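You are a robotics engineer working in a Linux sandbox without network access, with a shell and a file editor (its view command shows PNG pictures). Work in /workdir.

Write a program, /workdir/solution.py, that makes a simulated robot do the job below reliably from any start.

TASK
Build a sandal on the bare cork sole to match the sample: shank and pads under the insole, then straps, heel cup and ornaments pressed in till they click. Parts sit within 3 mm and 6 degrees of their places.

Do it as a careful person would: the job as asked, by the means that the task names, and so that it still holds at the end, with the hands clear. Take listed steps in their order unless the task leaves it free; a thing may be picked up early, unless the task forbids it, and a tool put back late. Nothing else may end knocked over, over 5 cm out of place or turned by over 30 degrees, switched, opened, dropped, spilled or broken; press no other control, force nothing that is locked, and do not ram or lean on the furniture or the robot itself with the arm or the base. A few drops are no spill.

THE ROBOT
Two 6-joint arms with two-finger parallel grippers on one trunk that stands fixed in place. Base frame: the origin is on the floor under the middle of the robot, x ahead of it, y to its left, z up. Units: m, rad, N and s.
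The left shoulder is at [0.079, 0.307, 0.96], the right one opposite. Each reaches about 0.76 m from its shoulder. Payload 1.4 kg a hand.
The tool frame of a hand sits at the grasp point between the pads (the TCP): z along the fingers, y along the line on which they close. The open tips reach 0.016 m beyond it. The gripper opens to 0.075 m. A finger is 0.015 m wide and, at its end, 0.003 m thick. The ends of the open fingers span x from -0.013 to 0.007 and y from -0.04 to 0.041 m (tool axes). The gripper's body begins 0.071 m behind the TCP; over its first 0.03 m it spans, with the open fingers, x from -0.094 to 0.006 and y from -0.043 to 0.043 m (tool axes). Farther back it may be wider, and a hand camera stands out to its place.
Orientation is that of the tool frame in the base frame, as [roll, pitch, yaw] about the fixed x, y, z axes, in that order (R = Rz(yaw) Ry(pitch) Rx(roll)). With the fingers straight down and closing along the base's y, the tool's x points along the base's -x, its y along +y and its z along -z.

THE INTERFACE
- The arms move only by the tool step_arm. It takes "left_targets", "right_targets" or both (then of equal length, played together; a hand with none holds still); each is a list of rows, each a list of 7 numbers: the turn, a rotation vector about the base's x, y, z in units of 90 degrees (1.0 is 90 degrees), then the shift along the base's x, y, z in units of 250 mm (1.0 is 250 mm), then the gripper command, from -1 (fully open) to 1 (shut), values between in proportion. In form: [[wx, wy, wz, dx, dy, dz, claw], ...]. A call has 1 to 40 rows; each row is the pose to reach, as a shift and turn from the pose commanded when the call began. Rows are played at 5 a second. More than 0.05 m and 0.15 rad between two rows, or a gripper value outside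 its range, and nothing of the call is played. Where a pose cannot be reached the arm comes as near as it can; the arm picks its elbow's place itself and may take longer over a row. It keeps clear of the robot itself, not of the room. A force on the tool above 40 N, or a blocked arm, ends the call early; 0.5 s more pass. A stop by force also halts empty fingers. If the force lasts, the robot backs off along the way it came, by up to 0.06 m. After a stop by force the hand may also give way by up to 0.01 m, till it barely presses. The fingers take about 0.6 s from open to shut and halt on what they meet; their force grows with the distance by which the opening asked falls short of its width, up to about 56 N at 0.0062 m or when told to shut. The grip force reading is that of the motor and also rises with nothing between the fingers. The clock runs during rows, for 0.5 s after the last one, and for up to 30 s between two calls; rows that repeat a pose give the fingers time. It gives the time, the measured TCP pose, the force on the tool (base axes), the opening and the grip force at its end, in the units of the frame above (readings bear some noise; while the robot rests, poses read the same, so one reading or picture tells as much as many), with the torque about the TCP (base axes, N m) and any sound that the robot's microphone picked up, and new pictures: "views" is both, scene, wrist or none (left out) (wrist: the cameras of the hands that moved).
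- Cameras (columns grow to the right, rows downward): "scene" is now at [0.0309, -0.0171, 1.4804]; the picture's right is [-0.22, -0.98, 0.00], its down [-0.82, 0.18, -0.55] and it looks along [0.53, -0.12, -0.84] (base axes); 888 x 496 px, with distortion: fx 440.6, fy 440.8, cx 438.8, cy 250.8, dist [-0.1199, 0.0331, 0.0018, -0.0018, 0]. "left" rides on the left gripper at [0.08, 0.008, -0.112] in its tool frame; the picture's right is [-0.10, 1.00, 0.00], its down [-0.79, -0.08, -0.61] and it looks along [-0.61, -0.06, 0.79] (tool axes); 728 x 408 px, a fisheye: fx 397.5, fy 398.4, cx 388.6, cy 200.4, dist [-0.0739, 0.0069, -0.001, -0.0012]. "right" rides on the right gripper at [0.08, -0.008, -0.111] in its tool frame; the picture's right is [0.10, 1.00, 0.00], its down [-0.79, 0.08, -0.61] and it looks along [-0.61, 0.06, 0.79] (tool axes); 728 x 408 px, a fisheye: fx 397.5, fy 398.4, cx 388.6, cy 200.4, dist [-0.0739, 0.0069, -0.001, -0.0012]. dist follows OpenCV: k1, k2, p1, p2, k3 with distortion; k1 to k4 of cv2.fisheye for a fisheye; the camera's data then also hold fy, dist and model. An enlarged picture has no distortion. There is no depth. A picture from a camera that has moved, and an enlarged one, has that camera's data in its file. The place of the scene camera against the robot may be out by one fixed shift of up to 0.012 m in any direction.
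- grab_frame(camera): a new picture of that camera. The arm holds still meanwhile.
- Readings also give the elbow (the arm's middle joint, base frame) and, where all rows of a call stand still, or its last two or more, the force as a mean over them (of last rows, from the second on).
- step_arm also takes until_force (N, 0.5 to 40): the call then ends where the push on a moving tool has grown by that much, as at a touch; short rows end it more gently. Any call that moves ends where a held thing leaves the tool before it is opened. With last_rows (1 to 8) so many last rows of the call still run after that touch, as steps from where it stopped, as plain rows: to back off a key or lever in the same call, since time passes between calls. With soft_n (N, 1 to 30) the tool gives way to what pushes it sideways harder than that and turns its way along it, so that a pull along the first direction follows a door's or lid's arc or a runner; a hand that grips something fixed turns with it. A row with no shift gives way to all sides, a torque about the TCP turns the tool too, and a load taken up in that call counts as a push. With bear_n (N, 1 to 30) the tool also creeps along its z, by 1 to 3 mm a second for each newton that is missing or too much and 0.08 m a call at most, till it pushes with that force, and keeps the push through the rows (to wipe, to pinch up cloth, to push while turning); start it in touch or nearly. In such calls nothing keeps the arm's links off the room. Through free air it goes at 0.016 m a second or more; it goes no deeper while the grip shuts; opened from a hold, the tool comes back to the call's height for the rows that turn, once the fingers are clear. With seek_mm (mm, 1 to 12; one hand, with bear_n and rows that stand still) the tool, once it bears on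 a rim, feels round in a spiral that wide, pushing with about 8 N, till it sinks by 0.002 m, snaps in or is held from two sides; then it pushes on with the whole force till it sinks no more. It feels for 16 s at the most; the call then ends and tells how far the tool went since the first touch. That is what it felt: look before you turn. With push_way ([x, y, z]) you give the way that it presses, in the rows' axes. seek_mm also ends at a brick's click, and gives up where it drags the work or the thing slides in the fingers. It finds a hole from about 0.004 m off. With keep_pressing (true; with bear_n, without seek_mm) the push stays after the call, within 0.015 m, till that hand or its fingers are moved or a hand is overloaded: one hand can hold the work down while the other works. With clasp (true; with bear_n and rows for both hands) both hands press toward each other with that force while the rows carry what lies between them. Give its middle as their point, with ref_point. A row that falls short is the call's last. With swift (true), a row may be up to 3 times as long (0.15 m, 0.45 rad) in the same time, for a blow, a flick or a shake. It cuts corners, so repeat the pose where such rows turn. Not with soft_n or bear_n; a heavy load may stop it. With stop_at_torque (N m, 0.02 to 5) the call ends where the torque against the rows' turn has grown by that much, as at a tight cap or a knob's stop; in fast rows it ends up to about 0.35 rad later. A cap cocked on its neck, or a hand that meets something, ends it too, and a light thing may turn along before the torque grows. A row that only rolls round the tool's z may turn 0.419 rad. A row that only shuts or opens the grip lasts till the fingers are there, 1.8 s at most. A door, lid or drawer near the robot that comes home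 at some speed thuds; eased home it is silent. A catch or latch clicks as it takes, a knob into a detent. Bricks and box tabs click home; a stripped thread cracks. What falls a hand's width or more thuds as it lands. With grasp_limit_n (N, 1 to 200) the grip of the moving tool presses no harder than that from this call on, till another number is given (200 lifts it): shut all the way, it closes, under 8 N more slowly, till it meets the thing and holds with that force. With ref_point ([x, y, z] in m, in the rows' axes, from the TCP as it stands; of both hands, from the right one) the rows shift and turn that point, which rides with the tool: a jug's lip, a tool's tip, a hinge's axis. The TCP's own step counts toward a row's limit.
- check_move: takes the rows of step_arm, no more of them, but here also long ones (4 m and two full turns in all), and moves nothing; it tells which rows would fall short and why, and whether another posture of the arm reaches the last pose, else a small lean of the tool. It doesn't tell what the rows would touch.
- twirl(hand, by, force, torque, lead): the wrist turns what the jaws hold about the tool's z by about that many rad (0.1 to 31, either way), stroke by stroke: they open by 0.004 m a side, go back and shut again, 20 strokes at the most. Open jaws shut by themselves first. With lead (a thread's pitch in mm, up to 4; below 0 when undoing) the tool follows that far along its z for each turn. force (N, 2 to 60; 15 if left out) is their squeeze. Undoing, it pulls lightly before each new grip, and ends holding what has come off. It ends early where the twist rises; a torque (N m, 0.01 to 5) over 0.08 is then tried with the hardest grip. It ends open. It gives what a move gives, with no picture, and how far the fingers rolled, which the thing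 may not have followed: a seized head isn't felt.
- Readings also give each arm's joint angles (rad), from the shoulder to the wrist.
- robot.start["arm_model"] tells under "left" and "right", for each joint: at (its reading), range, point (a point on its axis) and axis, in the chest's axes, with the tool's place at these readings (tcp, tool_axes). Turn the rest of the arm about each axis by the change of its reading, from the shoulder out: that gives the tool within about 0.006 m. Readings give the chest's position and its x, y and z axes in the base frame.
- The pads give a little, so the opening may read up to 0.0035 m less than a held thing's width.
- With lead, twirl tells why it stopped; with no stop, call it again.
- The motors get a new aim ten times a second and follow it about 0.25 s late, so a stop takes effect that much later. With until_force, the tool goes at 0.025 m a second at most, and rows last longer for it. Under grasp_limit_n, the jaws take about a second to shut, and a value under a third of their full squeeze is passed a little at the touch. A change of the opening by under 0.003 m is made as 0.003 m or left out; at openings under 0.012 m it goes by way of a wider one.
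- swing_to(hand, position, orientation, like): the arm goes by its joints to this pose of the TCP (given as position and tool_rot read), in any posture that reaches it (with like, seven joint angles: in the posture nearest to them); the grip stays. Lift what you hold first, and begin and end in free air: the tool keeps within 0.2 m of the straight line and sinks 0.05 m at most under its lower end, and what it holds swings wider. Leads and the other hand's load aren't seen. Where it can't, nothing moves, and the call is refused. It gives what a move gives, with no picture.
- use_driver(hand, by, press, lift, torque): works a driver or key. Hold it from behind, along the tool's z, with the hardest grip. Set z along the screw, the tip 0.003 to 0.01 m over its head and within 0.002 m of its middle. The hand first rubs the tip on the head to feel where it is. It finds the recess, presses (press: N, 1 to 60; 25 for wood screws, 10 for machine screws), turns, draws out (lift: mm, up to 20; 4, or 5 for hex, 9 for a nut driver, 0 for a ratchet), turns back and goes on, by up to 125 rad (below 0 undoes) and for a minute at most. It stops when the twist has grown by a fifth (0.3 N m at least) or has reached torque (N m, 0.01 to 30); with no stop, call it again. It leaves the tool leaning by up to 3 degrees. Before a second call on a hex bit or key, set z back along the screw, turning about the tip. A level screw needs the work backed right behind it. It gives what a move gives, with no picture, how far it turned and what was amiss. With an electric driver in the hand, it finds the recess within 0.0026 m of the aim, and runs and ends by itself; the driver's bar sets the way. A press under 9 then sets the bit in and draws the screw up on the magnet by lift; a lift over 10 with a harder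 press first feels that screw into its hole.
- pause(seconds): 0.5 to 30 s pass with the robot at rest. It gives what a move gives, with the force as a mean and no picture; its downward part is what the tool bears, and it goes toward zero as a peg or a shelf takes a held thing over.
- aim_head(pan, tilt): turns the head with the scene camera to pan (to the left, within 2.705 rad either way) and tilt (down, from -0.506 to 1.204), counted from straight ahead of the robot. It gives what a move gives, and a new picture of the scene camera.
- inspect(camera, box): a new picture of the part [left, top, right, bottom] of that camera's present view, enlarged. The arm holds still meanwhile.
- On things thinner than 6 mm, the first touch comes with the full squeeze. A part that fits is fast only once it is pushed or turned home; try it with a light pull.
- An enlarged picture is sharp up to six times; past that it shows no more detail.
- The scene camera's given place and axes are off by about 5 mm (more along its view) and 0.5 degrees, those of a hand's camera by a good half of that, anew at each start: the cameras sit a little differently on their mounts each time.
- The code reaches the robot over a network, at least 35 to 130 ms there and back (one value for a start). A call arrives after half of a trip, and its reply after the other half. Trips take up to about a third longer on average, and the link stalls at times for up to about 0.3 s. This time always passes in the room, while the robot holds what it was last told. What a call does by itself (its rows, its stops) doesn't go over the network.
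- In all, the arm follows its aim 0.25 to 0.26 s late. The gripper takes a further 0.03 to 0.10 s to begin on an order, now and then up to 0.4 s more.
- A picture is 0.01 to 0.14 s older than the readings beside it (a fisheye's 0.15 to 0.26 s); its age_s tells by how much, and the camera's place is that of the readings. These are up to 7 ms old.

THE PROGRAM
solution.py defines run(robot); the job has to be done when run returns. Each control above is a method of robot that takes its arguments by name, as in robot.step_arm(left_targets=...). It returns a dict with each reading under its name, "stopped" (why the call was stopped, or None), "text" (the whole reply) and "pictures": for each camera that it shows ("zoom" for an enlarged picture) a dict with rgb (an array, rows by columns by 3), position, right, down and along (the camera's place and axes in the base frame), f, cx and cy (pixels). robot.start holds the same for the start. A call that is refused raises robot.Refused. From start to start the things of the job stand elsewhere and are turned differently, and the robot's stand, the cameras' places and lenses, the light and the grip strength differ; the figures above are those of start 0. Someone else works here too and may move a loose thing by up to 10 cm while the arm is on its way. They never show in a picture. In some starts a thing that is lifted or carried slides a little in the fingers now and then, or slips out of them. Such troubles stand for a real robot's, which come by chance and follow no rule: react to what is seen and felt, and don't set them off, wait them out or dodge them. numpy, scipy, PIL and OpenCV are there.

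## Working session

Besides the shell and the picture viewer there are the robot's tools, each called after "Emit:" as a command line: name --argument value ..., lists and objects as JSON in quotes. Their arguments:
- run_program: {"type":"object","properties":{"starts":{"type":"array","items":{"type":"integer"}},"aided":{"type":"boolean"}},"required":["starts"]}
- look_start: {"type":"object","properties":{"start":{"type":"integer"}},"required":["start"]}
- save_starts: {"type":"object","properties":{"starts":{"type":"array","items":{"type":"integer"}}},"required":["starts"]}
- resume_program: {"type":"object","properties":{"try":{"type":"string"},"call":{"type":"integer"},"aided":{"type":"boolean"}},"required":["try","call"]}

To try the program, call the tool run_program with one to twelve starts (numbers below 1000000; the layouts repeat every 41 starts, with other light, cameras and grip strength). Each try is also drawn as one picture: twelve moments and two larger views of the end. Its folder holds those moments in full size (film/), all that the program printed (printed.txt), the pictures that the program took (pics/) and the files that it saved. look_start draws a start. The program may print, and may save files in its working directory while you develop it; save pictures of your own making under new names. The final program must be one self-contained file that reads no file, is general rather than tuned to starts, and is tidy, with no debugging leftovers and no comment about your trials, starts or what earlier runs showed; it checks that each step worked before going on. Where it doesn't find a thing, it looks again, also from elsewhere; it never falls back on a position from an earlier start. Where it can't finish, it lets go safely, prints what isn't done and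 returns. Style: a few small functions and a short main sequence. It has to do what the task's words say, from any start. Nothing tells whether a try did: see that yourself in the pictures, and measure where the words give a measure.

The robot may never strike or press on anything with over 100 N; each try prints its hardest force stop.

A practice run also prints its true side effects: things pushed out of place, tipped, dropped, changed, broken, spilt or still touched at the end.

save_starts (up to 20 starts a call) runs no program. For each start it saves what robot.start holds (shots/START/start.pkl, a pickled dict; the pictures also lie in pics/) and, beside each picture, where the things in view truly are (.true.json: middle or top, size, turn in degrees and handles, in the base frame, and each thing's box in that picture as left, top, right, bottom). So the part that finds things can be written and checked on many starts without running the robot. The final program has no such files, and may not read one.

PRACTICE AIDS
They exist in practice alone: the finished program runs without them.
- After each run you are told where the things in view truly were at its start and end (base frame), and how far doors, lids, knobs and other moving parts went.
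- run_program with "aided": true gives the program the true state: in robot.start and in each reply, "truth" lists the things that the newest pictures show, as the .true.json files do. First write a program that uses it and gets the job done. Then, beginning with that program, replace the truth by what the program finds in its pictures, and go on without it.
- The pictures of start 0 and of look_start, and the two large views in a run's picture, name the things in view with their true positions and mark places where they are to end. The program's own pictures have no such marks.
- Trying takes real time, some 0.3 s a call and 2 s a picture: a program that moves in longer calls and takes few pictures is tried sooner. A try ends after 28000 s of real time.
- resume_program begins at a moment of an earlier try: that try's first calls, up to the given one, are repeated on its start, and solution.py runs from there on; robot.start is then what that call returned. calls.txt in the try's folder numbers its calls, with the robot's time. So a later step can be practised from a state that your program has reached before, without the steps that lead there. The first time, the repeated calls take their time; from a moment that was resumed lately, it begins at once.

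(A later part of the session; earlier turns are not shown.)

```bash
cd /workdir && cat src/50_arm.py src/60_plan.py
```

```text
# ---------------------------------------------------------------- the arms

UPPER_ARM, FOREARM, FOREARM_BEND, WRIST = 0.264, np.hypot(0.245, 0.06), np.arctan2(0.06, 0.245), 0.074
WRIST_TO_TCP = np.array([0.044, 0, 0.1663])
JOINT_LIMITS = np.array([[-1.7, -1.536, 0.035, -1.536, -1.536, -2.059], [1.7, 2.059, 3.054, 1.536, 1.536, 2.059]])
LAGS = np.outer([-1, 1], [5, 15, 10, 8, 8, 6]) * 1e-3
STIFFNESS = np.array([80, 80, 80, 10, 10, 10.0])
TUCKED = np.array([0, -0.55, 2.0, 1.5, 0, 0])
OPEN = 75


class Trouble(Exception):
    """A step did not go as planned."""


class Missing(Trouble):
    """A thing was looked for everywhere in vain."""


MISHAPS = (Trouble, ValueError, IndexError, cv2.error)


class Arm:
    """Joints: base yaw, shoulder, elbow, wrist pitch, wrist yaw and roll."""

    def __init__(self, side):
        self.side, self.outward = side, 1 if side == "left" else -1
        self.base = np.array([0.06, 0.3 * self.outward, 0.96])

    def chain(self, joints):
        """The tool's pose, and a point on each joint's axis, and those axes."""
        yaw, shoulder, elbow, pitch, swing, roll = np.moveaxis(joints, -1, 0)
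        heading, slope = turn(2, yaw), shoulder + elbow - np.pi / 2
        rises = np.stack([0 * yaw, np.pi / 2 - shoulder, FOREARM_BEND - slope, -slope - pitch], -1)[..., None]
        links = (np.cos(rises) * heading[..., None, :, 0] + np.sin(rises) * UP) * [[0.02], [UPPER_ARM], [FOREARM], [WRIST]]
        points = self.base + np.concatenate([0 * links[..., :1, :], links, 0 * links[..., :1, :]], -2).cumsum(-2)
        pitched = heading @ turn(1, slope + pitch)
        R = pitched @ turn(2, swing) @ turn(0, roll) @ turn(1, np.pi / 2)
        axes = np.stack([heading[..., 2], *[heading[..., 1]] * 3, pitched[..., 2], R[..., 2]], -2)
        return pose(R, points[..., 5, :] + R @ WRIST_TO_TCP), points, axes

    def forward(self, joints):
        return self.chain(joints)[0]

    def jacobian(self, joints, point):
        _, points, axes = self.chain(joints)
        return np.c_[np.cross(axes, point - points), axes].T

    def inverse(self, T):
        """Joints for a pose of the tool, and by how much they keep from their limits and the elbow from being straight."""
        R = T[..., :3, :3]
        x, y, z = np.moveaxis(T[..., :3, 3] - R @ WRIST_TO_TCP - self.base, -1, 0)
        yaw = np.arctan2(y, x)
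        M = turn(2, -yaw) @ R @ turn(1, -np.pi / 2)
        down = np.arctan2(-M[..., 2, 0], M[..., 0, 0])
        r, z = np.hypot(x, y) - 0.02 - WRIST * np.cos(down), z + WRIST * np.sin(down)
        d = np.hypot(r, z)
        shoulder = np.arctan2(r, z) - np.arccos(np.clip((UPPER_ARM ** 2 + d ** 2 - FOREARM ** 2) / (2 * UPPER_ARM * d), -1, 1))
        slope = FOREARM_BEND - np.arctan2(z - UPPER_ARM * np.cos(shoulder), r - UPPER_ARM * np.sin(shoulder))
        joints = np.stack([yaw, shoulder, slope - shoulder + np.pi / 2, down - slope,
                           np.arcsin(np.clip(M[..., 1, 0], -1, 1)), np.arctan2(-M[..., 1, 2], M[..., 1, 1])], -1)
        room = np.minimum(joints - JOINT_LIMITS[0], JOINT_LIMITS[1] - joints).min(-1)
        return joints, np.minimum(room, joints[..., 2] - FOREARM_BEND - 0.27)


class Rig:
    """The robot's controls, with the latest readings kept."""

    def __init__(self, robot):
        self.robot, self.readings, self.snaps = robot, dict(robot.start), 0

    def __call__(self, control, **arguments):
        try:
            reply = getattr(self.robot, control)(**arguments)
        except self.robot.Refused as refusal:
            raise Trouble(f"the robot refused: {refusal}") from refusal
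        self.readings.update(reply)
        self.snaps += "snap" in reply.get("heard", "")
        return reply


class Hand(Arm):
    """Moves one arm. Its joints truly stand at their readings plus offsets, which its camera finds."""

    def __init__(self, rig, side):
        super().__init__(side)
        self.rig, self.offsets, self.opening = rig, np.zeros(6), OPEN
        self.aim, self.lags = self.joints, LAGS
        self.held = self.grasp = self.hold = self.origin = None
        self.tried, self.failed = [], []
        self.lens = rig.readings["pictures"][side]
        self.mount = inv(self.read_pose) @ Picture(self.lens).T

    def reading(self, name):
        return self.rig.readings[f"{self.side}_{name}"]

    @property
    def width(self):
        return self.reading("width") / MM

    @property
    def read_pose(self):
        return pose(Rotation.from_euler("xyz", self.reading("tool_rot")).as_matrix(), self.reading("position"))

    @property
    def joints(self):
        yaw, shoulder, _, elbow, pitch, swing, roll = self.reading("joint angles")
        rough = np.array([-yaw * self.outward, shoulder, elbow, pitch, (swing - np.pi / 2) * self.outward, -roll * self.outward])
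        T, weights = self.forward(rough), np.repeat([7, 0.7], 3)
        A = self.jacobian(rough, T[:3, 3]) * weights[:, None]
        return rough + self.offsets + np.linalg.solve(A.T @ A + np.eye(6), A.T @ (weights * gap(self.read_pose, T)))

    @property
    def tool(self):
        return self.forward(self.joints)

    def synchronise(self):
        """Makes the commanded pose a known one."""
        T = self.read_pose
        self.aim = self.inverse(T)[0]
        self.rig("swing_to", hand=self.side, position=T[:3, 3].tolist(), orientation=list(self.reading("tool_rot")))

    def play(self, path, **options):
        """Commands these joint positions, one a row; tells whether the call ran to its end."""
        for first in range(0, len(path), 20):
            aims = np.clip(np.array(path[first:first + 20]) - self.offsets, *JOINT_LIMITS)
            start, claw = self.forward(self.aim), 1 - 2 * self.opening / OPEN
            steps = [gap(T, start) for T in self.forward(aims)]
            rows = [np.r_[d[3:] / (np.pi / 2), d[:3] / 0.25, claw].tolist() for d in steps]
            reply, self.aim = self.rig("step_arm", **{f"{self.side}_targets": rows}, **options), aims[-1]
            if reply["stopped"] or "out of reach" in reply["text"]:
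                self.synchronise()
                if "left the tool" in reply["text"]:
                    raise Trouble("it slipped out of the fingers")
                return False
        return True

    def rows_to(self, corners, pace):
        """Joint positions along straight lines from the present aim through these, at most pace metres apart."""
        path = [self.aim + self.offsets]
        for corner in corners:
            line = np.linspace(path[-1], corner, 21)
            steps = np.array([gap(a, b) for a, b in itertools.pairwise(self.forward(line))])
            size = np.maximum(np.linalg.norm(steps[:, :3], axis=1), np.linalg.norm(steps[:, 3:], axis=1) * 0.32).max()
            path += list(np.linspace(path[-1], corner, int(20 * size / pace) + 2)[1:])
        return path[1:]

    def go(self, *corners, pace=0.04, free=True):
        """Moves through these joint positions, aiming past the last for a moment by as much as the joints trail."""
        sense = np.clip((corners[-1] - (corners[-2] if len(corners) > 1 else self.joints)) / 0.001, -1, 1)
        shares = (1 + np.outer([-1, 1], sense)) / 2
        path = self.rows_to([*corners[:-1], corners[-1] + (shares * self.lags).sum(0)], pace)
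        if not self.play(path + path[-1:] * 2 + [corners[-1] + self.lags.mean(0)]):
            raise Trouble("the arm was stopped")
        short = (corners[-1] - self.joints) * np.abs(sense) * free
        if np.abs(short).max() > 0.08:
            self.play(self.rows_to([self.joints - 0.3 * short], pace))
            raise Trouble("the arm is held up")
        self.lags = np.clip(self.lags + (0.3 + 0.4 * shares) * short, LAGS - 0.014, LAGS + 0.014)

    def reach(self, *tools, free=True):
        """Moves the tool through these poses nearby."""
        self.go(*self.inverse(np.array(tools))[0], pace=0.01 if free else 0.004, free=free)

    def grip(self, opening, **options):
        self.opening = opening
        return self.play([self.aim + self.offsets] * 2, **options)

    def push(self, tool, point, force, rows=2):
        """Aims so far past a pose of the tool that it bears with this force on a point."""
        joints = self.inverse(tool)[0]
        aim = joints + self.lags.mean(0) + np.array(force) @ self.jacobian(joints, point)[:3] / STIFFNESS
        self.play(list(np.linspace(self.aim + self.offsets, aim, rows + 1)[1:]) + [aim] * 2)

    def look(self, points):
        """An enlarged picture that takes in these points, as far as they lie in the clear part of the view."""
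        eye = self.tool @ self.mount
        pixels = np.clip(raw_pixels(self.lens, apply(inv(eye), points)), (120, 15), (660, 300))
        low, high = pixels.min(0) - 14, pixels.max(0) + 14
        side = np.clip((high - low).max(), 130, 400)
        corner = np.clip((low + high - side) / 2, 0, np.array(self.lens["rgb"].shape[1::-1]) - side)
        shot = self.rig("inspect", camera=self.side, box=np.r_[corner, corner + side].astype(int).tolist())["pictures"]["zoom"]
        return Picture(shot, eye)


# ---------------------------------------------------------------- planning

LEANS, STANDOFF = range(-50, 51, 10), 0.035
STOP_TILTS = {**dict.fromkeys(UPPERS, (0, 90)), **{name: TILTS[name][1:2] for name in STUDS}}
HALF_TURNS = {"heel cup": (120,), "buckle": (75,), **dict.fromkeys(STUDS, (90,))}
SIGHT_LINE = np.linspace((80, 0, -112), (45, 0, -35), 4) * MM


@functools.lru_cache(maxsize=80)
def hand_balls(opening):
    """Balls (x, y, z, radius) that stand for the gripper, in the tool frame."""
    depths = np.r_[16:-24:-4, -24:-63:-9.5]
    front, back, inner, outer = (np.interp(-depths, -np.array(FINGER_RINGS)[:, 0], v) for v in np.array(FINGER_RINGS).T[1:])
    edges = [(front, outer), (back, np.minimum(outer, inner + 3)), ((front + back) / 2, outer / 2 + 1)]
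    balls = [np.c_[x, side * (opening / 2 + y), depths, (16 - depths) / 20] for x, y in edges for side in (-1, 1)]
    balls.append(np.c_[tips(opening) / MM, np.zeros(4)])
    balls.append([(-92, side * (opening / 2 + y), -54, 2) for side in (-1, 1) for y in (4, 16, 28)])
    balls.append([(x, y, -75, 12) for x in (-88, -44, 0) for y in np.linspace(-1, 1, 5) * max(35, opening / 2 + 15)])
    balls.append([(85, 0, -115, 23), (45, 0, -115, 24), (-44, 0, -115, 38), (-44, 0, -155, 38)])
    return np.concatenate(balls) * MM


class Room:
    """Distances to the things on the table, to the wall, to the furniture beside the table and to the robot's plate."""
    CELL, LAYERS = 0.002, 80

    def __init__(self, table, things):
        self.table, self.corner = table, np.r_[table[0] - 0.04, TABLE_Z]
        heights = np.zeros(((TABLE_SIZE + 0.08) / self.CELL).astype(int))
        for solid, T in things:
            points = (apply(T, solid.skin[0]) - self.corner) / self.CELL
            cells = np.clip(np.rint(points[:, :2]).astype(int), 0, np.array(heights.shape) - 1)
            np.maximum.at(heights, tuple(cells.T), points[:, 2] - 1)
        layers = [np.full(heights.shape, 0.06, np.float32)]
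        for k in range(self.LAYERS):
            across = (cv2.distanceTransform((heights <= k).astype(np.uint8), cv2.DIST_L2, 3) - 0.5) * self.CELL
            layers.append(np.minimum(across, layers[-1] + 0.8 * self.CELL))
        self.field = np.stack(layers[1:], -1)

    def distances(self, points):
        """From the things, from the surroundings and from the table's top."""
        x, y, z = np.moveaxis(points, -1, 0)
        cells = np.clip(np.rint((points - self.corner) / self.CELL).astype(int), 0, np.array(self.field.shape) - 1)
        things = self.field[tuple(np.moveaxis(cells, -1, 0))] + np.maximum(z - TABLE_Z - self.LAYERS * self.CELL, 0)
        inside = np.minimum(y - self.table[0, 1], self.table[1, 1] - y)
        beside = np.minimum(np.max([inside + 0.06, z - 0.975, 0.13 - x], 0), np.max([inside + 0.12, z - 1.25, 0.23 - x], 0))
        plate = np.hypot(np.maximum(x - 0.16, 0), np.maximum(np.abs(z - 0.84) - 0.045, 0)) - 0.002
        return np.array([things, np.min([beside, self.table[1, 0] - x, plate], 0), z - TABLE_Z])

    def distance(self, points):
        return self.distances(points)[:2].min(0)

    def clearances(self, arm, joints, balls):
        """The least of each of those distances for an arm in these postures."""
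        T, points, axes = arm.chain(joints)
        links = np.stack([points[:, 2], points[:, 2:4].mean(1), points[:, 3], points[:, 4] + 0.062 * axes[:, 4],
                          points[:, 4] - 0.04 * axes[:, 4]], 1)
        centres = np.concatenate([apply(T, balls[:, :3]), links], 1).astype(np.float32)
        return (self.distances(centres) - np.r_[balls[:, 3], 0.055, 0.05, 0.05, 0.04, 0.04]).min(-1)

    def clearance(self, arm, joints, balls):
        """Least distance of an arm from everything but the table, and its least height over that."""
        things, around, height = self.clearances(arm, joints, balls)
        return np.minimum(things, around), height


class Grasp:
    """A way to hold a part: the tool's pose in the part's frame, and the width between the fingers (mm)."""

    def __init__(self, name, flip, centre, axis, lean, ahead=-UP, spare=5, floor=None, wall=False, pinch=None, cost=0.0,
                 final=True):
        self.cost, self.final, self.width = cost, final, np.inf
        for _ in range(4 if wall else 1):
            y = unit(np.array(axis, float))
            z = Rotation.from_rotvec(y * np.radians(lean)).apply(unit(ahead - y * (y @ ahead)))
            R = np.c_[np.cross(y, z) * flip, y * flip, z]
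            self.T = pose(R, (np.array(centre) - 13 * z) * MM)
            if floor is not None:
                self.T[2, 3] += floor * MM - apply(self.T, tips(0))[:, 2].min()
            held = self.between(name, 20 if wall else 80)
            if len(held) < 12:
                return
            if wall:
                normal = R @ np.linalg.svd(held - held.mean(0), full_matrices=False)[2][2]
                axis = normal * np.sign(normal @ y)
        low, high = held[:, 1].min(), held[:, 1].max()
        if pinch is not None:
            off = abs(apply(self.T, held[held[:, 1] > high - 0.3] * MM)[:, 1].mean() / MM - pinch)
            if off > 2:
                return
        self.T, self.away = self.T @ shift(0, (low + high) / 2 * MM, 0), unit(-z - 2 * ahead) @ R
        if held[:, 2].min() > -50 and (high - low < 8.5 or not wall):
            self.width, self.opening = high - low, round(min(OPEN, high - low + 2 * spare))

    def entries(self, askew):
        """Poses of the tool in which to shut the fingers: a thin part turns into line when it is pinched askew."""
        angles = np.array([-0.42, -0.21, 0.21, 0.42]) * min(1, 10 / self.width)
        turns = np.r_[turn(0, angles), turn(2, angles)] if askew else np.eye(3)[None]
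        return self.T @ shift(0, 0, 0.013) @ pose(turns) @ shift(0, 0, -0.013)

    def between(self, name, reach):
        """Points of the part (mm, tool frame) that lie in the fingers' way."""
< truncated lines 290-299 >
...e[:, 1].max() - 5), axis=(0, 1, 0), lean=lean, spare=4) for lean in LEANS)
    legs = [(0, z, slant) for z in (11, 13, 17, 24, 32) for slant in (-45, 43, 47, 51, 53) if z < 0.5 * line[:, 1].max()]
    walls = [(i, line[i, 1], slant) for i in np.linspace(1, len(line) // 2, 5).astype(int) for slant in range(-45, 46, 15)]
    for (i, z, slant), side in itertools.product(legs + walls, (1, -1)):
        yield dict(centre=(line[i, 0], side * (edge - (edge / 2 - 3 if slant > 30 else 9)), z), lean=side * slant, wall=True,
                   axis=(normals[i, 0], 0, normals[i, 1]), ahead=np.array([0, -side, 0]), spare=6, final=False)


def cup_grasps(_):
    """Across both sides, where a press bears on all tabs alike; across the front, to stand it up; or by the rim."""
    for y, lean in itertools.product((11, 14, 17, 20), LEANS):
        yield dict(centre=(0, y, 38), axis=(1, 0, 0), lean=lean, pinch=CUP_MIDDLE)
    for lean in range(-180, 46, 15):
        yield dict(centre=(0, 35, 24), axis=(1, 0, 0), lean=lean, final=False)
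    wall = curve(mirrored(CUP_WALL), 29)
    for i, lean in itertools.product((2, 5, 8, 11, 14, 17, 20, 23, 26), range(-75, 76, 15)):
        yield dict(centre=wall[i] - 8 * UP, axis=(*normals_of(wall)[i], 0), lean=lean, spare=4, wall=True, cost=2,
                   final=7 < i < 21)


def round_grasps(name):
    """With the lowest corner of the pads at the middle; and from all sides, for a stud that has fallen over."""
    for lean in range(0, 56, 5):
        c, s = np.cos(np.radians(lean)), np.sin(np.radians(lean))
        aside = 7.7 * c - 4.2 * s - np.interp(lean, (0, 15, 30, 55), (7.7, 3.7, 1.8, -1))
        yield dict(centre=(0, aside, 0), axis=(1, 0, 0), lean=lean, floor=5.3 if name in STUDS else 3.3)
    for lean, corner in itertools.product(range(0, 181, 15) if name in STUDS else (), (-5.3, 5.3)):
        centre = turn(0, np.radians(lean)) @ (0, corner, 1.5) + 8 * UP
        yield dict(centre=centre, axis=(1, 0, 0), lean=lean, cost=0.5, final=False)


def flat_grasps(name):
    """Square to the part's sides; or askew, where there is no other way to reach it."""
    centre, floor, axes = {"shank": ((0, 0, 0), 1.5, (0,)), "forefoot pad": ((0, 0, 0), 3.3, (90, 0, 35, -35)),
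                           "insole": ((-2, -18, 0), -4.5, (1.7,)), "buckle": ((0, 0, 0), 2.8, (90, 0, 65, -65))}[name]
    for (rank, yaw), lean in itertools.product(enumerate(axes), (-57, *LEANS, 57)):
        yield dict(centre=centre, axis=turn(2, np.radians(yaw))[:, 0], lean=lean, cost=1.5 * rank, final=rank < 2,
                   floor=0.3 if name == "buckle" and rank else floor)
    if name == "shank":
        for y, slope, lean in itertools.product((-27, 27), (-30, -20, -10, 10, 20, 30), (-25, 0, 25)):
            yield dict(centre=(0, y, 1), axis=turn(1, np.radians(slope))[:, 0], lean=lean, cost=abs(slope) / 10, final=False)
    elif name == "buckle":
        for lean, corner in itertools.product(range(-180, 180, 15), (-4, 0, 4)):
            yield dict(centre=turn(0, np.radians(lean)) @ (0, corner, 1.5) + UP, axis=(1, 0, 0), lean=lean, cost=2, final=False)
    elif name == "insole":
        for lean in range(-20, 21, 5):
            yield dict(centre=centre, axis=(1, 0.03, 0), lean=lean, floor=0.6, cost=2 + abs(lean) / 5)
        for slope, lean in itertools.product((-12, -6, 6, 12), (-20, 0, 20)):
            yield dict(centre=(-2, -18, -abs(slope) / 2), axis=(1, 0.03, np.radians(slope)), lean=lean, cost=3, final=False)


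@functools.cache
def grasps_of(name):
    ways = strap_grasps if name in ARCHES else cup_grasps if name in UPPERS else round_grasps if name in ROUND else flat_grasps
    grasps = [Grasp(name, flip, **way) for way in ways(name) for flip in (1, -1)]
    return [grasp for grasp in grasps if grasp.width < OPEN - 4]


def grazing(name, grasp):
    """Cost of seeing the part and its seat from a low angle; infinite for a grasp that cannot seat it."""
    steepness = unit((grasp.T @ [*SIGHT_LINE[0], 1])[:3] - grasp.T[:3, 3])[2]
    return max(0, 0.6 - steepness) * (30 if name == "insole" else 10) if grasp.final else np.inf


def posture_costs(arm, room, tools, opening):
    """Cost of bringing the tool to each of these poses; infinite where that cannot be done."""
    costs, can = np.full(len(tools), np.inf), np.flatnonzero(tools[:, 2, 2] < -0.5)
    joints, play = arm.inverse(tools[can])
    can, joints, play = (v[play > 0.06] for v in (can, joints, play))
    hover, hover_play = arm.inverse(backed(tools[can], STANDOFF + 0.005))
    play = np.min([play, hover_play, arm.inverse(raised(tools[can], 0.02))[1]], 0)
    can, joints, hover, play = (v[play > 0.04] for v in (can, joints, hover, play))
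    if len(can):
        free, height = room.clearance(arm, joints, hand_balls(opening))
        free = np.minimum(free, room.clearance(arm, hover, hand_balls(opening)[-4:])[0])
        cramped = 0.006 / np.maximum(free, 2e-4) - 5000 * np.minimum(free, 0) + 0.001 / np.maximum(height, 1e-4)
        strained = 4 * (1 + tools[can, 2, 2]) + 0.08 / play + np.interp(joints[:, 2], (0.5, 0.9, 1.25), (6, 1, 0))
        blinkered = 3 * np.clip(1 - room.distance(apply(tools[can], SIGHT_LINE)).min(1) / 0.035, 0, 1)
        costs[can] = np.where((free > -0.004) & (height > 0.0005), cramped + strained + blinkered, np.inf)
    return costs


def laid_down(name, poses, grip, opening):
    """Resting poses of a held part, leant and lifted just enough for the hand to clear the table, and what that costs."""
    _, first, kind = np.unique(poses[:, 2].round(4) + 0.0, axis=0, return_index=True, return_inverse=True)
    leans, balls = np.radians([0, -3, 3, -6, 6, -9, 9]), hand_balls(opening)
    turns = grip @ pose(turn(1, leans)) @ inv(grip)
    ways = poses[first, None] @ turns
    bottom = apply(ways, SOLIDS[name].points)[..., 2].min(-1)
    drop = np.maximum(bottom + 0.0015 - (apply(ways @ grip, balls[:, :3])[..., 2] - balls[:, 3]).min(-1), 0)
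    costs = np.where(drop < 0.015, 25 * np.abs(leans) + 0.7 * drop / MM, np.inf)
    best = (kind.ravel(), costs.argmin(1)[kind.ravel()])
    return pose(p=np.outer((TABLE_Z - bottom + drop)[best], UP)) @ poses @ turns[best[1]], costs[best]


def grasp_costs(arms, room, name, poses):
    """Costs by arm, grasp and pose of the part."""
    return np.array([[g.cost + posture_costs(arm, room, poses @ g.T, g.opening) for g in grasps_of(name)] for arm in arms])


def stop_costs(arms, room, name, poses):
    """Costs of putting the part down, and of taking it up, by arm, grasp and resting pose."""
    costs = np.full((2, len(arms), len(grasps_of(name)), len(poses)), np.inf, np.float32)
    for (a, arm), (g, grasp) in itertools.product(enumerate(arms), enumerate(grasps_of(name))):
        laid, awkward = laid_down(name, poses, grasp.T, grasp.opening)
        can = np.isfinite(awkward)
        costs[:, a, g, can] = grasp.cost + awkward[can] + posture_costs(arm, room, laid[can] @ grasp.T, grasp.opening)
        costs[1, a, g, awkward > 0.65] = np.inf
    return costs


def free_places(name, room, tilts):
    """Resting poses on free spots of the table, for a part to be put down and taken anew."""
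    (x0, y0), (x1, y1) = room.table
    spots = np.array([(x, y, TABLE_Z) for x in np.arange(max(x0 + 0.06, 0.26), min(x1 - 0.07, 0.58), 0.01)
                      for y in np.arange(max(y0 + 0.12, -0.5), min(y1 - 0.12, 0.5), 0.01)])
    free = room.distance(spots) - min(SOLIDS[name].radius, 0.042)
    merit, chosen = np.where(free > 0.008, np.minimum(free, 0.04), 0), []
    while merit.max() > 0 and len(chosen) < 36:
        chosen.append(spots[merit.argmax()])
        merit[np.linalg.norm(spots - chosen[-1], axis=1) < 0.055] = 0
    poses = [lying(name, tilt, x, y, yaw) for x, y, _ in chosen for tilt in tilts for yaw in yaws_of(name, tilt, 20)]
    poses = np.reshape(poses, (-1, 4, 4))
    points = apply(poses, few(SOLIDS[name].skin[0]))
    return poses[(room.distance(points).min(1) > 0.008) & ((points[..., :2] > room.table[0]) & (points[..., :2] < room.table[1])).all((1, 2))]


class Plan:
    """What the rest of a part's way to its seat costs, by arm and grasp, directly or by way of stops on the table."""

    def __init__(self, arms, name, T, seat_pose, room):
        self.arms, self.name, self.room, self.twins = arms, name, room, twins_of(name)
        self.half_turns = HALF_TURNS.get(name, ()) if T[2, 2] < -0.3 else ()
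        self.stops = self.onward = None
        self.seats = shift(0, 0, 0.012 if name in INLAYS else 0.005) @ seat_pose @ self.twins
        self.ahead = 2 * grasp_costs(arms, room, name, self.seats).min(2) + [grazing(name, g) for g in grasps_of(name)]

    def consider_stops(self):
        """Works out in which poses the part can be put down, and the cost from each onward."""
        if self.stops is None:
            places = free_places(self.name, self.room, STOP_TILTS.get(self.name, (0,)) + self.half_turns)
            twins = self.twins[::12 if self.name in STUDS else 2 if self.name in ROUND else 1]
            self.stops = (places[:, None] @ twins).reshape(-1, 4, 4)
            down, up = stop_costs(self.arms, self.room, self.name, self.stops)
            if self.half_turns:
                rests = np.array([settled(self.name, T) @ twins for T in places]).reshape(-1, 4, 4)
                up = stop_costs(self.arms, self.room, self.name, rests)[1]
            for _ in range(3):
                onward = (up + self.ahead[..., None]).min((0, 1)).reshape(-1, len(twins)).min(1)
                self.onward = 6 + np.repeat(onward, len(twins))
                self.ahead = np.minimum(self.ahead, (down + self.onward).min(2, initial=np.inf))

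    def options(self, T, room, habit, askew):
        """The best of the ways to take the part at T: its whole cost, its own share of that, arm, grasp and tool pose."""
        grasps, rest = grasps_of(self.name), T if perched(self.name, T) else settled(self.name, T)
        tools = np.array([(rest @ self.twins[:, None] @ grasp.entries(askew)).reshape(-1, 4, 4) for grasp in grasps])
        openings = [min(OPEN, grasp.opening + 8 * askew) for grasp in grasps]
        own = np.array([[grasp.cost + 4 * askew + posture_costs(arm, room, *way) for grasp, *way in zip(grasps, tools, openings)]
                        for arm in self.arms])
        if (own + self.ahead[..., None]).min() > 10.5:
            self.consider_stops()
        tools = T @ inv(rest) @ tools
        costs = own + self.ahead[..., None]
        for cost, arm in zip(costs, self.arms):
            hovers = arm.inverse(backed(tools, STANDOFF))[0]
            cost += habit * np.minimum(np.abs(hovers - arm.joints).max(-1), 0.6)
            cost += sum(4 * np.exp(-10 * np.square(hovers - joints).sum(-1)) for joints in arm.failed)
        a, g, k = np.unravel_index(costs.argmin(), costs.shape)
        grasp = copy.copy(grasps[g])
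        grasp.opening = openings[g]
        return costs[a, g, k], own[a, g, k], self.arms[a], grasp, tools[g, k]

    def choose(self, T, room, habit):
        """The best arm, grasp and tool pose for the part at T: by habit near the present posture, and unlike any that failed."""
        best = self.options(T, room, habit, False)
        if best[1] > 12 or np.isinf(best[0]):
            best = min(best, self.options(T, room, habit, True), key=lambda option: option[0])
        if np.isinf(best[0]):
            raise Trouble(f"no hand can get at the {self.name}")
        return best[2:]

    def goal(self, arm, grasp, grip):
        """Where to take the part, given the tool's true pose in its frame, and whether that is the seat."""
        opening = grasp.opening
        direct = 2 * posture_costs(arm, self.room, self.seats @ grip, opening) + grazing(self.name, grasp)
        if direct.min() > 9:
            self.consider_stops()
            poses, awkward = laid_down(self.name, self.stops, grip, opening)
            away = np.abs(arm.inverse(poses @ grip)[0] - arm.joints).max(-1)
            costs = posture_costs(arm, self.room, poses @ grip, opening) + awkward + self.onward + 0.3 * away
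            if costs.min(initial=np.inf) < direct.min():
                return poses[costs.argmin()], False
        if np.isinf(direct.min()):
            raise Trouble(f"there is no place for the {self.name}")
        return self.seats[direct.argmin()], True


def route(hand, goal, room, load=None):
    """Corners of a short, clear way to these joint positions. A load (points in the tool frame) stays over the table."""
    def lifts(joints):
        raised = [hand.inverse(shift(0, 0, h) @ hand.forward(joints)) for h in (0.03, 0.06, 0.1, 0.15)]
        return [joints] + [u for u, play in raised if play > 0.04]

    def drawn_in(joints, part):
        return joints + part * (TUCKED - joints) * [0, 1, 1, 1, 1, 0]

    start, best = hand.joints, (np.inf, None)
    balls = hand_balls(round(max(hand.width, hand.opening)))
    balls = balls if load is None else np.r_[balls, np.c_[load, np.zeros(len(load))]]
    for a, b, part in itertools.product(lifts(start), lifts(goal), (0, 0.25, 0.55, 1)):
        corners = np.array([start, a, drawn_in(a, part), drawn_in(b, part), b, goal])
        run = np.r_[0, np.cumsum(np.abs(np.diff(corners, axis=0)) @ [0.4, 0.4, 0.3, 0.2, 0.2, 0.08])]
        if run[-1] < best[0]:
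            at = np.linspace(0, run[-1], int(run[-1] / 0.015) + 2)
            path = np.stack([np.interp(at, run, joint) for joint in corners.T], 1)
            free = room.clearances(hand, path, balls).T
            ends = np.minimum(free[0], free[-1])
            margins = np.minimum((0.035, 0.025, 0.025), ends + (1, 0.01, 1))
            cost = run[-1] + 800 * (np.maximum(margins - free, 0) ** 2).sum() + 10 * (free < np.minimum(ends, 0.002) - 0.001).sum()
            if load is not None:
                cost += 2 * np.maximum(room.table[0] + 0.04 - hand.forward(path)[:, :2, 3], 0).sum()
            best = min(best, (cost, [c for c, step in zip(corners[1:], np.diff(run)) if step > 1e-6] or [goal]), key=lambda b: b[0])
    if best[0] > 20:
        raise Trouble("there is no clear way")
    return best[1]


def viewpoints(hand, room, point, near, far, height):
    """Joint positions, at least so high over the table, at which the hand's camera sees this point above the fingers."""
    middle, spread = np.array([0, 0.4, 1.5, 0.7, 0, 0]), np.array([1.4, 0.8, 1.0, 0.75, 0.6, 1.8])
    joints = middle + spread * np.random.default_rng(0).uniform(-1, 1, (120000, 6))
    local = apply(inv(hand.forward(joints) @ hand.mount), np.array([point]))[:, 0]
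    distance = np.linalg.norm(local, axis=1)
    joints = joints[(unit(local) @ unit(np.array([0, -0.17, 1])) > 0.993) & (distance > near) & (distance < far)]
    free, above = room.clearance(hand, joints, hand_balls(OPEN))
    tools = hand.forward(joints)
    return joints[(free > 0.04) & (above > height) & (tools[:, 2, 2] < -0.6) & ((tools @ hand.mount)[:, 2, 2] < -0.6)]
```

```bash
cd /workdir && cat src/70_bench.py src/80_work.py
```

```text
# ---------------------------------------------------------------- the bench

class Bench:
    """The hands, and what is known of where things are."""

    def __init__(self, robot):
        self.rig = Rig(robot)
        self.hands = [Hand(self.rig, side) for side in ("left", "right")]
        self.table, self.poses, self.built, self.strayed = None, {}, (), set()
        self.correction = np.eye(4)

    def solid(self, name):
        return sandal(self.built) if name == "sole" else SOLIDS[name]

    def things(self, *without):
        return [(self.solid(name), T) for name, T in self.poses.items() if name not in without]

    def room(self, *without):
        sunk = {name: shift(0, 0, -0.002 if name in ("block", "rest", "stand") else 0) @ T for name, T in self.poses.items()}
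        return Room(self.table, [(self.solid(name), T) for name, T in sunk.items() if name not in without])

    def in_view(self, hand, *without):
        """What the hand's camera may see besides these things."""
        near = [(solid, T) for solid, T in self.things(*without) if np.linalg.norm(T[:3, 3] - hand.tool[:3, 3]) < 0.35]
        held = [(SOLIDS[hand.held], hand.tool @ hand.hold)] if hand.held and hand.held not in without else []
        return near + held + [(fingers(round(hand.width, 1)), hand.tool)]

    def park(self, hand):
        goal = TUCKED + [1.1 * hand.outward, 0, 0, 0, 0, 0]
        if np.abs(hand.joints - goal).max() > 0.1:
            hand.go(*(route(hand, goal, self.room()) if self.poses else [np.r_[hand.joints[0], goal[1:]], goal]))

    def travel(self, hand, goal):
        """Takes a hand to these joint positions, with the other out of the way."""
        self.park(self.hands[hand is self.hands[0]])
        load = apply(hand.hold, few(SOLIDS[hand.held].skin[0])) if hand.held else None
        hand.go(*route(hand, goal, self.room(), load))


def overview(bench):
    """The table as seen from straight above, put together from enlarged pictures of the head's camera."""
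    for hand in bench.hands:
        bench.park(hand)
    lens = bench.rig("aim_head", pan=0.0, tilt=1.0)["pictures"]["scene"]
    shots = []
    for xs, ys in itertools.product(((0.12, 0.34), (0.33, 0.57), (0.56, 0.9)), ((-0.72, -0.23), (-0.24, 0.24), (0.23, 0.72))):
        corners = np.array(list(itertools.product(xs, ys, [TABLE_Z])))
        pixels = np.clip(raw_pixels(lens, apply(inv(Picture(lens).T), corners)), 0, lens["rgb"].shape[1::-1])
        box = np.r_[pixels.min(0), pixels.max(0)].astype(int).tolist()
        shots.append(bench.rig("inspect", camera="scene", box=box)["pictures"]["zoom"])
    return top_view(shots)


def loose(bench):
    return [name for name in SEATS if name not in bench.built]


def note(bench, found):
    """Takes down the poses of things that were found, and of the supports that some of them lie on."""
    for name, T in found.items():
        if perched(name, T):
            bench.poses[name] = T
            continue
        bench.poses[name] = T = settled(name, T)
        if name in SUPPORTS and T[2, 3] > TABLE_Z + 0.006 and name != "buckle":
            bench.poses.setdefault(SUPPORTS[name][0], raised(T, -SUPPORTS[name][1]))


def wanted(bench):
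    """The solids of all things that should be on the table."""
    held = [hand.held for hand in bench.hands]
    return {name: bench.solid(name) for name in ("sole", "sample", "stand", "sign", *loose(bench)) if name not in held}


def survey(bench):
    """Finds what the head's camera shows; what has not moved keeps the place that is known for it."""
    view = overview(bench)
    if bench.table is None:
        bench.table = find_table(view)
    back = inv(bench.correction)
    found = Finder(view, bench.table + back[:2, 3]).search(wanted(bench), {name: back @ T for name, T in bench.poses.items()})
    for name, T in found.items():
        T = settled(name, bench.correction @ T)
        if name not in bench.poses or unseated(name, T, bench.poses[name]) > 0.015:
            note(bench, {name: T})


def scan(bench, spot):
    """Looks down on a spot with a hand's camera for things that are missing, also on top of others."""
    room = bench.room()
    ways = [(unit(spot - (hand.forward(joints) @ hand.mount)[:3, 3])[2], hand, joints)
            for hand in bench.hands for joints in viewpoints(hand, room, spot, 0.25, 0.33, 0.12)]
    if ways:
        _, hand, joints = min(ways, key=lambda way: way[0])
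        hand.opening = OPEN
        bench.travel(hand, joints)
        picture = hand.look(spot + level(oblong(0.3, 0.3), 0))
        review(bench, hand, picture, list(bench.poses), 0.025)
        missing = {name: solid for name, solid in wanted(bench).items() if name not in bench.poses}
        found = Finder(picture, bench.table, bench.in_view(hand)).search(missing, {})
        trace("scan", spot * 100, {n: (middle_of(n, T) * 1e3).round() for n, T in found.items()})
        note(bench, found)


def fit_mount(hand, views):
    """Corrects the place of the hand's camera by where it shows the fingers: views are pictures with their openings."""
    T, info = np.eye(4), belief(np.eye(4), hand.mount, [0.002] * 3 + [0.005] * 3)
    for reach in (30, 20, 12, 8, 5, 3, 3):
        H, g = info.copy(), info @ gap(np.eye(4), T)
        for picture, width in views:
            picture = picture.placed(hand.mount)
            outline = Outline(picture, fingers(round(width, 1)), T)
            J, (offset, power) = slopes(picture, outline, T), outline.measure(picture, reach)
            w = np.clip(power / 0.6, 0, 1) ** 2 * ~outline.plain * (outline.points[:, 2] > -0.025) * min(1, outline.spacing / 12)
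            w /= ((1 + (offset / (0.5 * reach)) ** 2) * 0.25 * reach) ** 2
            H, g = H + J.T @ (w[:, None] * J), g + J.T @ (w * offset)
        T = nudged(T, np.linalg.solve(H, g))
    hand.mount = inv(T) @ hand.mount


def fit_offsets(bench, sightings, guess):
    """Joint offsets and the sole's pose that agree with all sightings: hand, joint readings, sole in the camera's frame."""
    def sole(x):
        return shift(*x[12:14], 0) @ guess @ pose(turn(2, x[14]))

    def errors(x):
        offsets = dict(zip(bench.hands, x[:12].reshape(2, 6)))
        gaps = [gap(hand.forward(joints + offsets[hand]) @ hand.mount @ seen, sole(x)) for hand, joints, seen in sightings]
        return np.r_[np.ravel(gaps / np.array([0.001, 0.001, 0.001, 0.005, 0.005, 0.003])), x / np.repeat([0.03, 0.008, 0.02], [12, 2, 1])]

    x = least_squares(errors, np.zeros(15), loss="soft_l1", f_scale=2).x
    bench.hands[0].offsets, bench.hands[1].offsets = x[:12].reshape(2, 6)
    bench.poses["sole"] = sole(x)
    return errors(x)


def calibrate(bench):
    """Each hand looks at the sole and its own fingers from several sides, to learn where it truly is."""
    guess, sightings = bench.poses["sole"], []
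    top = guess @ shift(0, 0, TOP * MM)
    for hand in bench.hands:
        spots = viewpoints(hand, bench.room(), top[:3, 3], 0.2, 0.34, 0.09)
        apart, views = hand.forward(spots)[:, 2, 3].copy(), []
        for opening in (75, 20, 60, 35, 50, 75):
            hand.opening, goal = opening, spots[apart.argmax()]
            apart = np.minimum(apart if views else np.inf, np.linalg.norm((spots - goal) * [1.5, 1, 1, 1, 1, 0.5], axis=1))
            bench.travel(hand, goal)
            points = np.r_[apply(bench.poses["sole"], SOLIDS["sole"].points), apply(hand.tool, fingers(opening).points)]
            picture, T = hand.look(points), bench.poses["sole"]
            others = bench.in_view(hand, "sole")
            start = swung(picture, bench.solid("sole"), T, 0.05, others[-1:])
            fit = Fit([(picture, others[-1:])], bench.solid("sole"), T, belief(T, picture.T, [0.02] * 3 + [0.06] * 3),
                      (30, 24, 16, 12, 8, 5, 3, 3), start, 900)
            views.append((picture, hand.width))
            trace("calibration", hand, picture, bench.solid("sole"), fit, T, others[-1:])
            if fit.quality > 0.5:
                sightings.append((hand, hand.joints - hand.offsets, inv(picture.T) @ fit.T))
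                fit_offsets(bench, sightings, guess)
        fit_mount(hand, views)
        if sum(seen[0] is hand for seen in sightings) < 3:
            raise Trouble("a hand's camera does not make out the sole")
    trace("residuals", fit_offsets(bench, sightings, guess)[:-15].reshape(-1, 6).std(0))
    moved_by = shift(bench.poses["sole"][:3, 3] - guess[:3, 3])
    bench.poses.update({name: moved_by @ T for name, T in bench.poses.items() if name != "sole"})
    bench.table, bench.correction = bench.table + moved_by[:2, 3], moved_by @ bench.correction


def trace(*what):
    pass


def reaches(picture, T, first):
    """Ever shorter distances (pixels) over which to look for edges near a pose, from so many millimetres down."""
    return np.maximum(np.geomspace(first, 0.5, 5) * MM * picture.scale(T[:3, 3]), 3)


def best_fit(fits, enough=0.85):
    """The first of these fits that is good enough, or else the best; a later one has to be clearly better."""
    best = None
    for fit in fits:
        best = fit if best is None or fit.quality > best.quality + 0.05 else best
        if best.quality > enough:
            break
    return best


def unevenness(picture, name, T, others):
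    """How much the brightness varies where the flat underside of a stud would show."""
    radius, view = SOLIDS[name].high[0] / MM, inv(picture.T)
    points = apply(T, np.concatenate([level(circle(share * radius, n=40), STUD_PIN) for share in (0.5, 0.62, 0.74, 0.86)]) * MM)
    local = apply(view, points)
    depths = [solid.hit(view @ place, local[:, :2] / local[:, 2:])[0] for solid, place in [(SOLIDS[name], T), *others]]
    shown = np.min(depths, 0) > local[:, 2] - 0.3 * MM
    return np.ptp(np.percentile(picture.read(picture.pixels(points[None, shown]), 0.8)[..., 0], (10, 90))) if shown.any() else 1


def refit(bench, hand, picture, name, reach, doubt=0.0):
    """Fits a thing that lies within reach (metres) of its known place to a hand's picture.
    Where the fit is worse than doubt, the thing may have come to lean on another or fallen over."""
    solid, known, others = bench.solid(name), bench.poses[name], bench.in_view(hand, name)
    middle, eye = middle_of(name, known), picture.T[:3, 3]

    def fitted(T, far=1.0, aloft=False):
        height = 0.005 if aloft else 0.002
        roll = 0.15 if aloft else 0.1 if name == "heel cup" or name not in ARCHES and T[2, 2] < 0.95 or T[2, 2] < -0.5 else 0.012
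        weights, own = np.array([reach, reach, 2 * height]) ** -2, middle_of(name, T)
        ray = middle_of(name, swung(picture, solid, T, reach, others[-1:])) - eye
        start = shift(eye + far * ray * ((weights * ray) @ (own - eye)) / ((weights * ray) @ ray) - own) @ T
        prior = belief(T, shift(own), [0.01, 0.01, height, roll, roll, 0.1])
        return Fit([(picture, others)], solid, T, prior, reaches(picture, T, 3.5), start)

    fit = best_fit(fitted(known, far, perched(name, known)) for far in (1, 0.96, 1.04))
    if fit.quality < doubt:
        floors = {0.0, round(max(0, lowest(name, known)), 2)}
        tilted = [fitted(shift(middle) @ pose(prop) @ shift(-middle) @ known, far, True) for prop in PROPS for far in (1, 1.05)]
        fallen = [fitted(lying(name, tilt, *middle[:2], yaw, floor), 1, floor > 0) for floor in floors if name in CARRIERS
                  for tilt in TILTS[name] for yaw in yaws_of(name, tilt, 30)]
        fit = max(fit, *tilted, *fallen, key=lambda f: f.quality + 0.08 * (f is fit) - 0.04 * (f in tilted))
    if doubt and name in STUDS:
        ways = [fit, fitted(fit.T @ pose(turn(0, np.pi), [0, 0, 16.2 * MM]), 1, perched(name, fit.T))]
        dome, pin = sorted(ways, key=lambda f: f.T[:3, 2] @ (middle - eye))
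        trace("evenness", dome.quality, pin.quality, unevenness(picture, name, pin.T, others[-1:]) * 100)
        fit = pin if pin.quality - dome.quality > (0.12 if unevenness(picture, name, pin.T, others[-1:]) > 0.09 else -0.12) else dome
    trace(name, hand, picture, solid, fit, known, others)
    return fit


def review(bench, hand, picture, names, reach):
    """Corrects the places of those of these things that a hand's picture shows."""
    for name in names:
        middle = middle_of(name, bench.poses[name])
        if name not in ("block", "rest") and picture.shows(middle) and np.linalg.norm(middle - picture.T[:3, 3]) < 0.38:
            fit = refit(bench, hand, picture, name, reach)
            if fit.quality > 0.65 and fit.seen > 100:
                note(bench, {name: fit.T})


def watch(bench, hand, name, reach, wide=False):
    """Looks at a loose part and notes where it is; a wide look notes its neighbours too."""
    points = apply(bench.poses[name], SOLIDS[name].points)
    margin = (0.09 if wide else reach) * np.array([[1, 0, 0], [-1, 0, 0], [0, 1, 0], [0, -1, 0]])
    picture = hand.look((few(points)[:, None] + margin).reshape(-1, 3))
    fit = refit(bench, hand, picture, name, reach, 0.88 if name in bench.strayed else 0.65)
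    if fit.quality < 0.55:
        raise Trouble(f"the {name} is not where it was")
    bench.poses[name] = fit.T
    if wide:
        review(bench, hand, picture, [other for other in bench.poses if other != name], reach)


# ---------------------------------------------------------------- taking and putting down

SQUEEZE = {"insole": 20, "heel pad": 20, "forefoot pad": 20}
SMALL = ("heel pad", "forefoot pad", *CARRIERS)


def approach(bench, name, plan):
    """Brings a hand close to the part and sees exactly where that lies. Gives the hand, the grasp and the tool's pose."""
    last = None
    for habit in (1, 4, 20, 40, 80, 80):
        hand, grasp, tool = plan.choose(bench.poses[name], bench.room(name), habit)
        off = gap(backed(tool, STANDOFF), hand.tool)
        if hand is last and np.linalg.norm(off[:3]) < 0.006 and np.linalg.norm(off[3:]) < 0.06:
            return hand, grasp, tool
        hand.opening = grasp.opening if hand is last else max(grasp.opening, 60)
        hovers, play = hand.inverse(np.array([backed(tool, by) for by in (STANDOFF, 0.05, 0.07, 0.09)]))
        clear = (play > 0.03) & (bench.room().clearance(hand, hovers, hand_balls(hand.opening))[0] > 0.01)
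        hand.tried = hovers[:1]
        bench.travel(hand, hovers[0 if hand is last else np.flatnonzero(clear).max(initial=0)])
        watch(bench, hand, name, 0.008 if hand is last else 0.025, wide=hand is not last)
        last = hand
    raise Trouble(f"the hand does not get to the {name}")


def held_points(hand):
    return apply(hand.tool @ hand.hold, few(SOLIDS[hand.held].points))


def check_hold(bench, hand, picture=None, spread=(0.001, 0.0003, 0.001, 0.01, 0.03, 0.01)):
    """Measures how the part sits between the fingers, where it may have slid. A small part's range takes a close look."""
    name, tool, wide = hand.held, hand.tool, picture is not None
    picture, solid = picture or hand.look(held_points(hand)), (CLOSE_UP if hand.grasp.final else SOLIDS)[name]
    T, others, pads = tool @ hand.hold, bench.in_view(hand, name), tool @ shift(0, 0, 0.012)

    def fits():
        slack = belief(T, pads, (0.004, 0.0005, 0.004, 0.04, 0.15, 0.04))
        rough = (Fit([(picture, others)], SOLIDS[name], T, slack, reaches(picture, tool, 5),
                     swung(picture, SOLIDS[name], T, reach, others[-1:])).T for reach in (0.002, 0.012))
        for guess in itertools.chain([T], rough):
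            yield Fit([(picture, others)], solid, guess, belief(guess, pads, spread), reaches(picture, tool, 2), count=800)

    fit = best_fit(fits())
    trace("hold " + name, hand, picture, solid, fit, T, others)
    if fit.quality < 0.4:
        raise Trouble(f"the {name} is not held as it should be")
    step = middle_of(name, fit.T) - middle_of(name, T)
    ray = unit(middle_of(name, T) - picture.T[:3, 3]) * (wide and name in SMALL)
    hand.hold = inv(tool) @ shift(-ray * (ray @ step)) @ fit.T
    if ray.any() and np.linalg.norm(np.cross(ray, step)) > 1.2 * MM:
        check_hold(bench, hand, spread=(0.004, 0.0005, 0.004, 0.04, 0.1, 0.04))


def feel(hand, name, T, tool):
    """The shift from where a part seems to lie to where it is felt: on its top, or for a stud on the table beside it."""
    ray = unit(middle_of(name, T) - (hand.tool @ hand.mount)[:3, 3])
    opening, height = (hand.opening, TABLE_Z + lowest(name, T)) if name in STUDS else (0, top_of(name, T)[2])
    hand.grip(opening)
    touch = raised(tool, height - apply(tool, tips(0))[:, 2].min())
    hand.reach(backed(raised(touch, 0.007), 0.015), raised(touch, 0.007))
    hand.reach(raised(touch, -0.005), free=False)
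    rise = np.clip((hand.tool - touch)[2, 3], -0.006, 0.006)
    trace("felt", name, gap(hand.tool, touch)[:3] * 1000, hand.reading("ft_force"))
    hand.reach(raised(touch, rise + 0.006))
    return shift(rise * np.r_[ray[2] * ray[:2], 1])


def pick(bench, name, plan):
    hand, grasp, tool = approach(bench, name, plan)
    T, hand.opening = bench.poses[name], grasp.opening
    if name in UPPERS or perched(name, T) or name not in STUDS and T[2, 2] < 0.99:
        hand.reach(backed(tool, 0.02), tool)
    else:
        tool = feel(hand, name, T, tool) @ tool
        hand.grip(grasp.opening)
        hand.reach(tool)
    for _ in range(3):
        off = gap(tool, hand.tool)
        trace("at grasp", off * 1000)
        if abs(off[2]) < 1.1 * MM and np.linalg.norm(off[:3]) < 2.2 * MM:
            break
        hand.reach(tool)
    hand.grip(0, grasp_limit_n=SQUEEZE.get(name, 30))
    hand.held, hand.grasp, hand.origin = name, grasp, hand.tool
    hand.hold = shift((inv(hand.tool) @ tool)[:3, 3] * [1, 0, 1]) @ inv(grasp.T)
    trace("gripped", name, hand.width, grasp.width, hand.reading("finger_force"))
    del bench.poses[name]
    hand.reach(raised(tool, 0.025))
    check_hold(bench, hand, spread=(0.001, 0.0005, 0.001, 0.04, 0.04, 0.04))
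    return hand


def let_go(hand):
    """Opens the fingers and draws them back; gives the pose at which the part was left."""
    T, tool = hand.tool @ hand.hold, hand.tool
    hand.push(tool, T[:3, 3], 0 * UP, 1)
    hand.grip(max(hand.grasp.opening, 13))
    hand.held = None
    hand.reach(tool @ shift(0.008 * hand.grasp.away), tool @ shift(0.025 * hand.grasp.away))
    return T


def put_down(bench, hand, goal):
    name = hand.held
    bench.travel(hand, hand.inverse(raised(goal, 0.02) @ inv(hand.hold))[0])
    with contextlib.suppress(Trouble):
        check_hold(bench, hand)
    hand.reach(raised(goal, 0.005) @ inv(hand.hold), raised(goal, -0.003) @ inv(hand.hold), free=False)
    trace("put down", gap(hand.tool @ hand.hold, goal) * 1000)
    bench.poses[name] = settled(name, let_go(hand))
    bench.strayed |= {name} & set(CARRIERS)


def put_back(bench, hand):
    """Returns what the hand still holds to where it was taken from."""
    name = hand.held
    with contextlib.suppress(*MISHAPS):
        hand.grip(0)
        if hand.width > 1:
            hand.reach(raised(hand.tool, 0.015))
            bench.travel(hand, hand.inverse(raised(hand.origin, 0.02))[0])
            hand.reach(raised(hand.origin, 0.006), hand.origin, free=False)
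    bench.poses[name] = hand.tool @ hand.hold
    with contextlib.suppress(*MISHAPS):
        let_go(hand)
    hand.held = None
```

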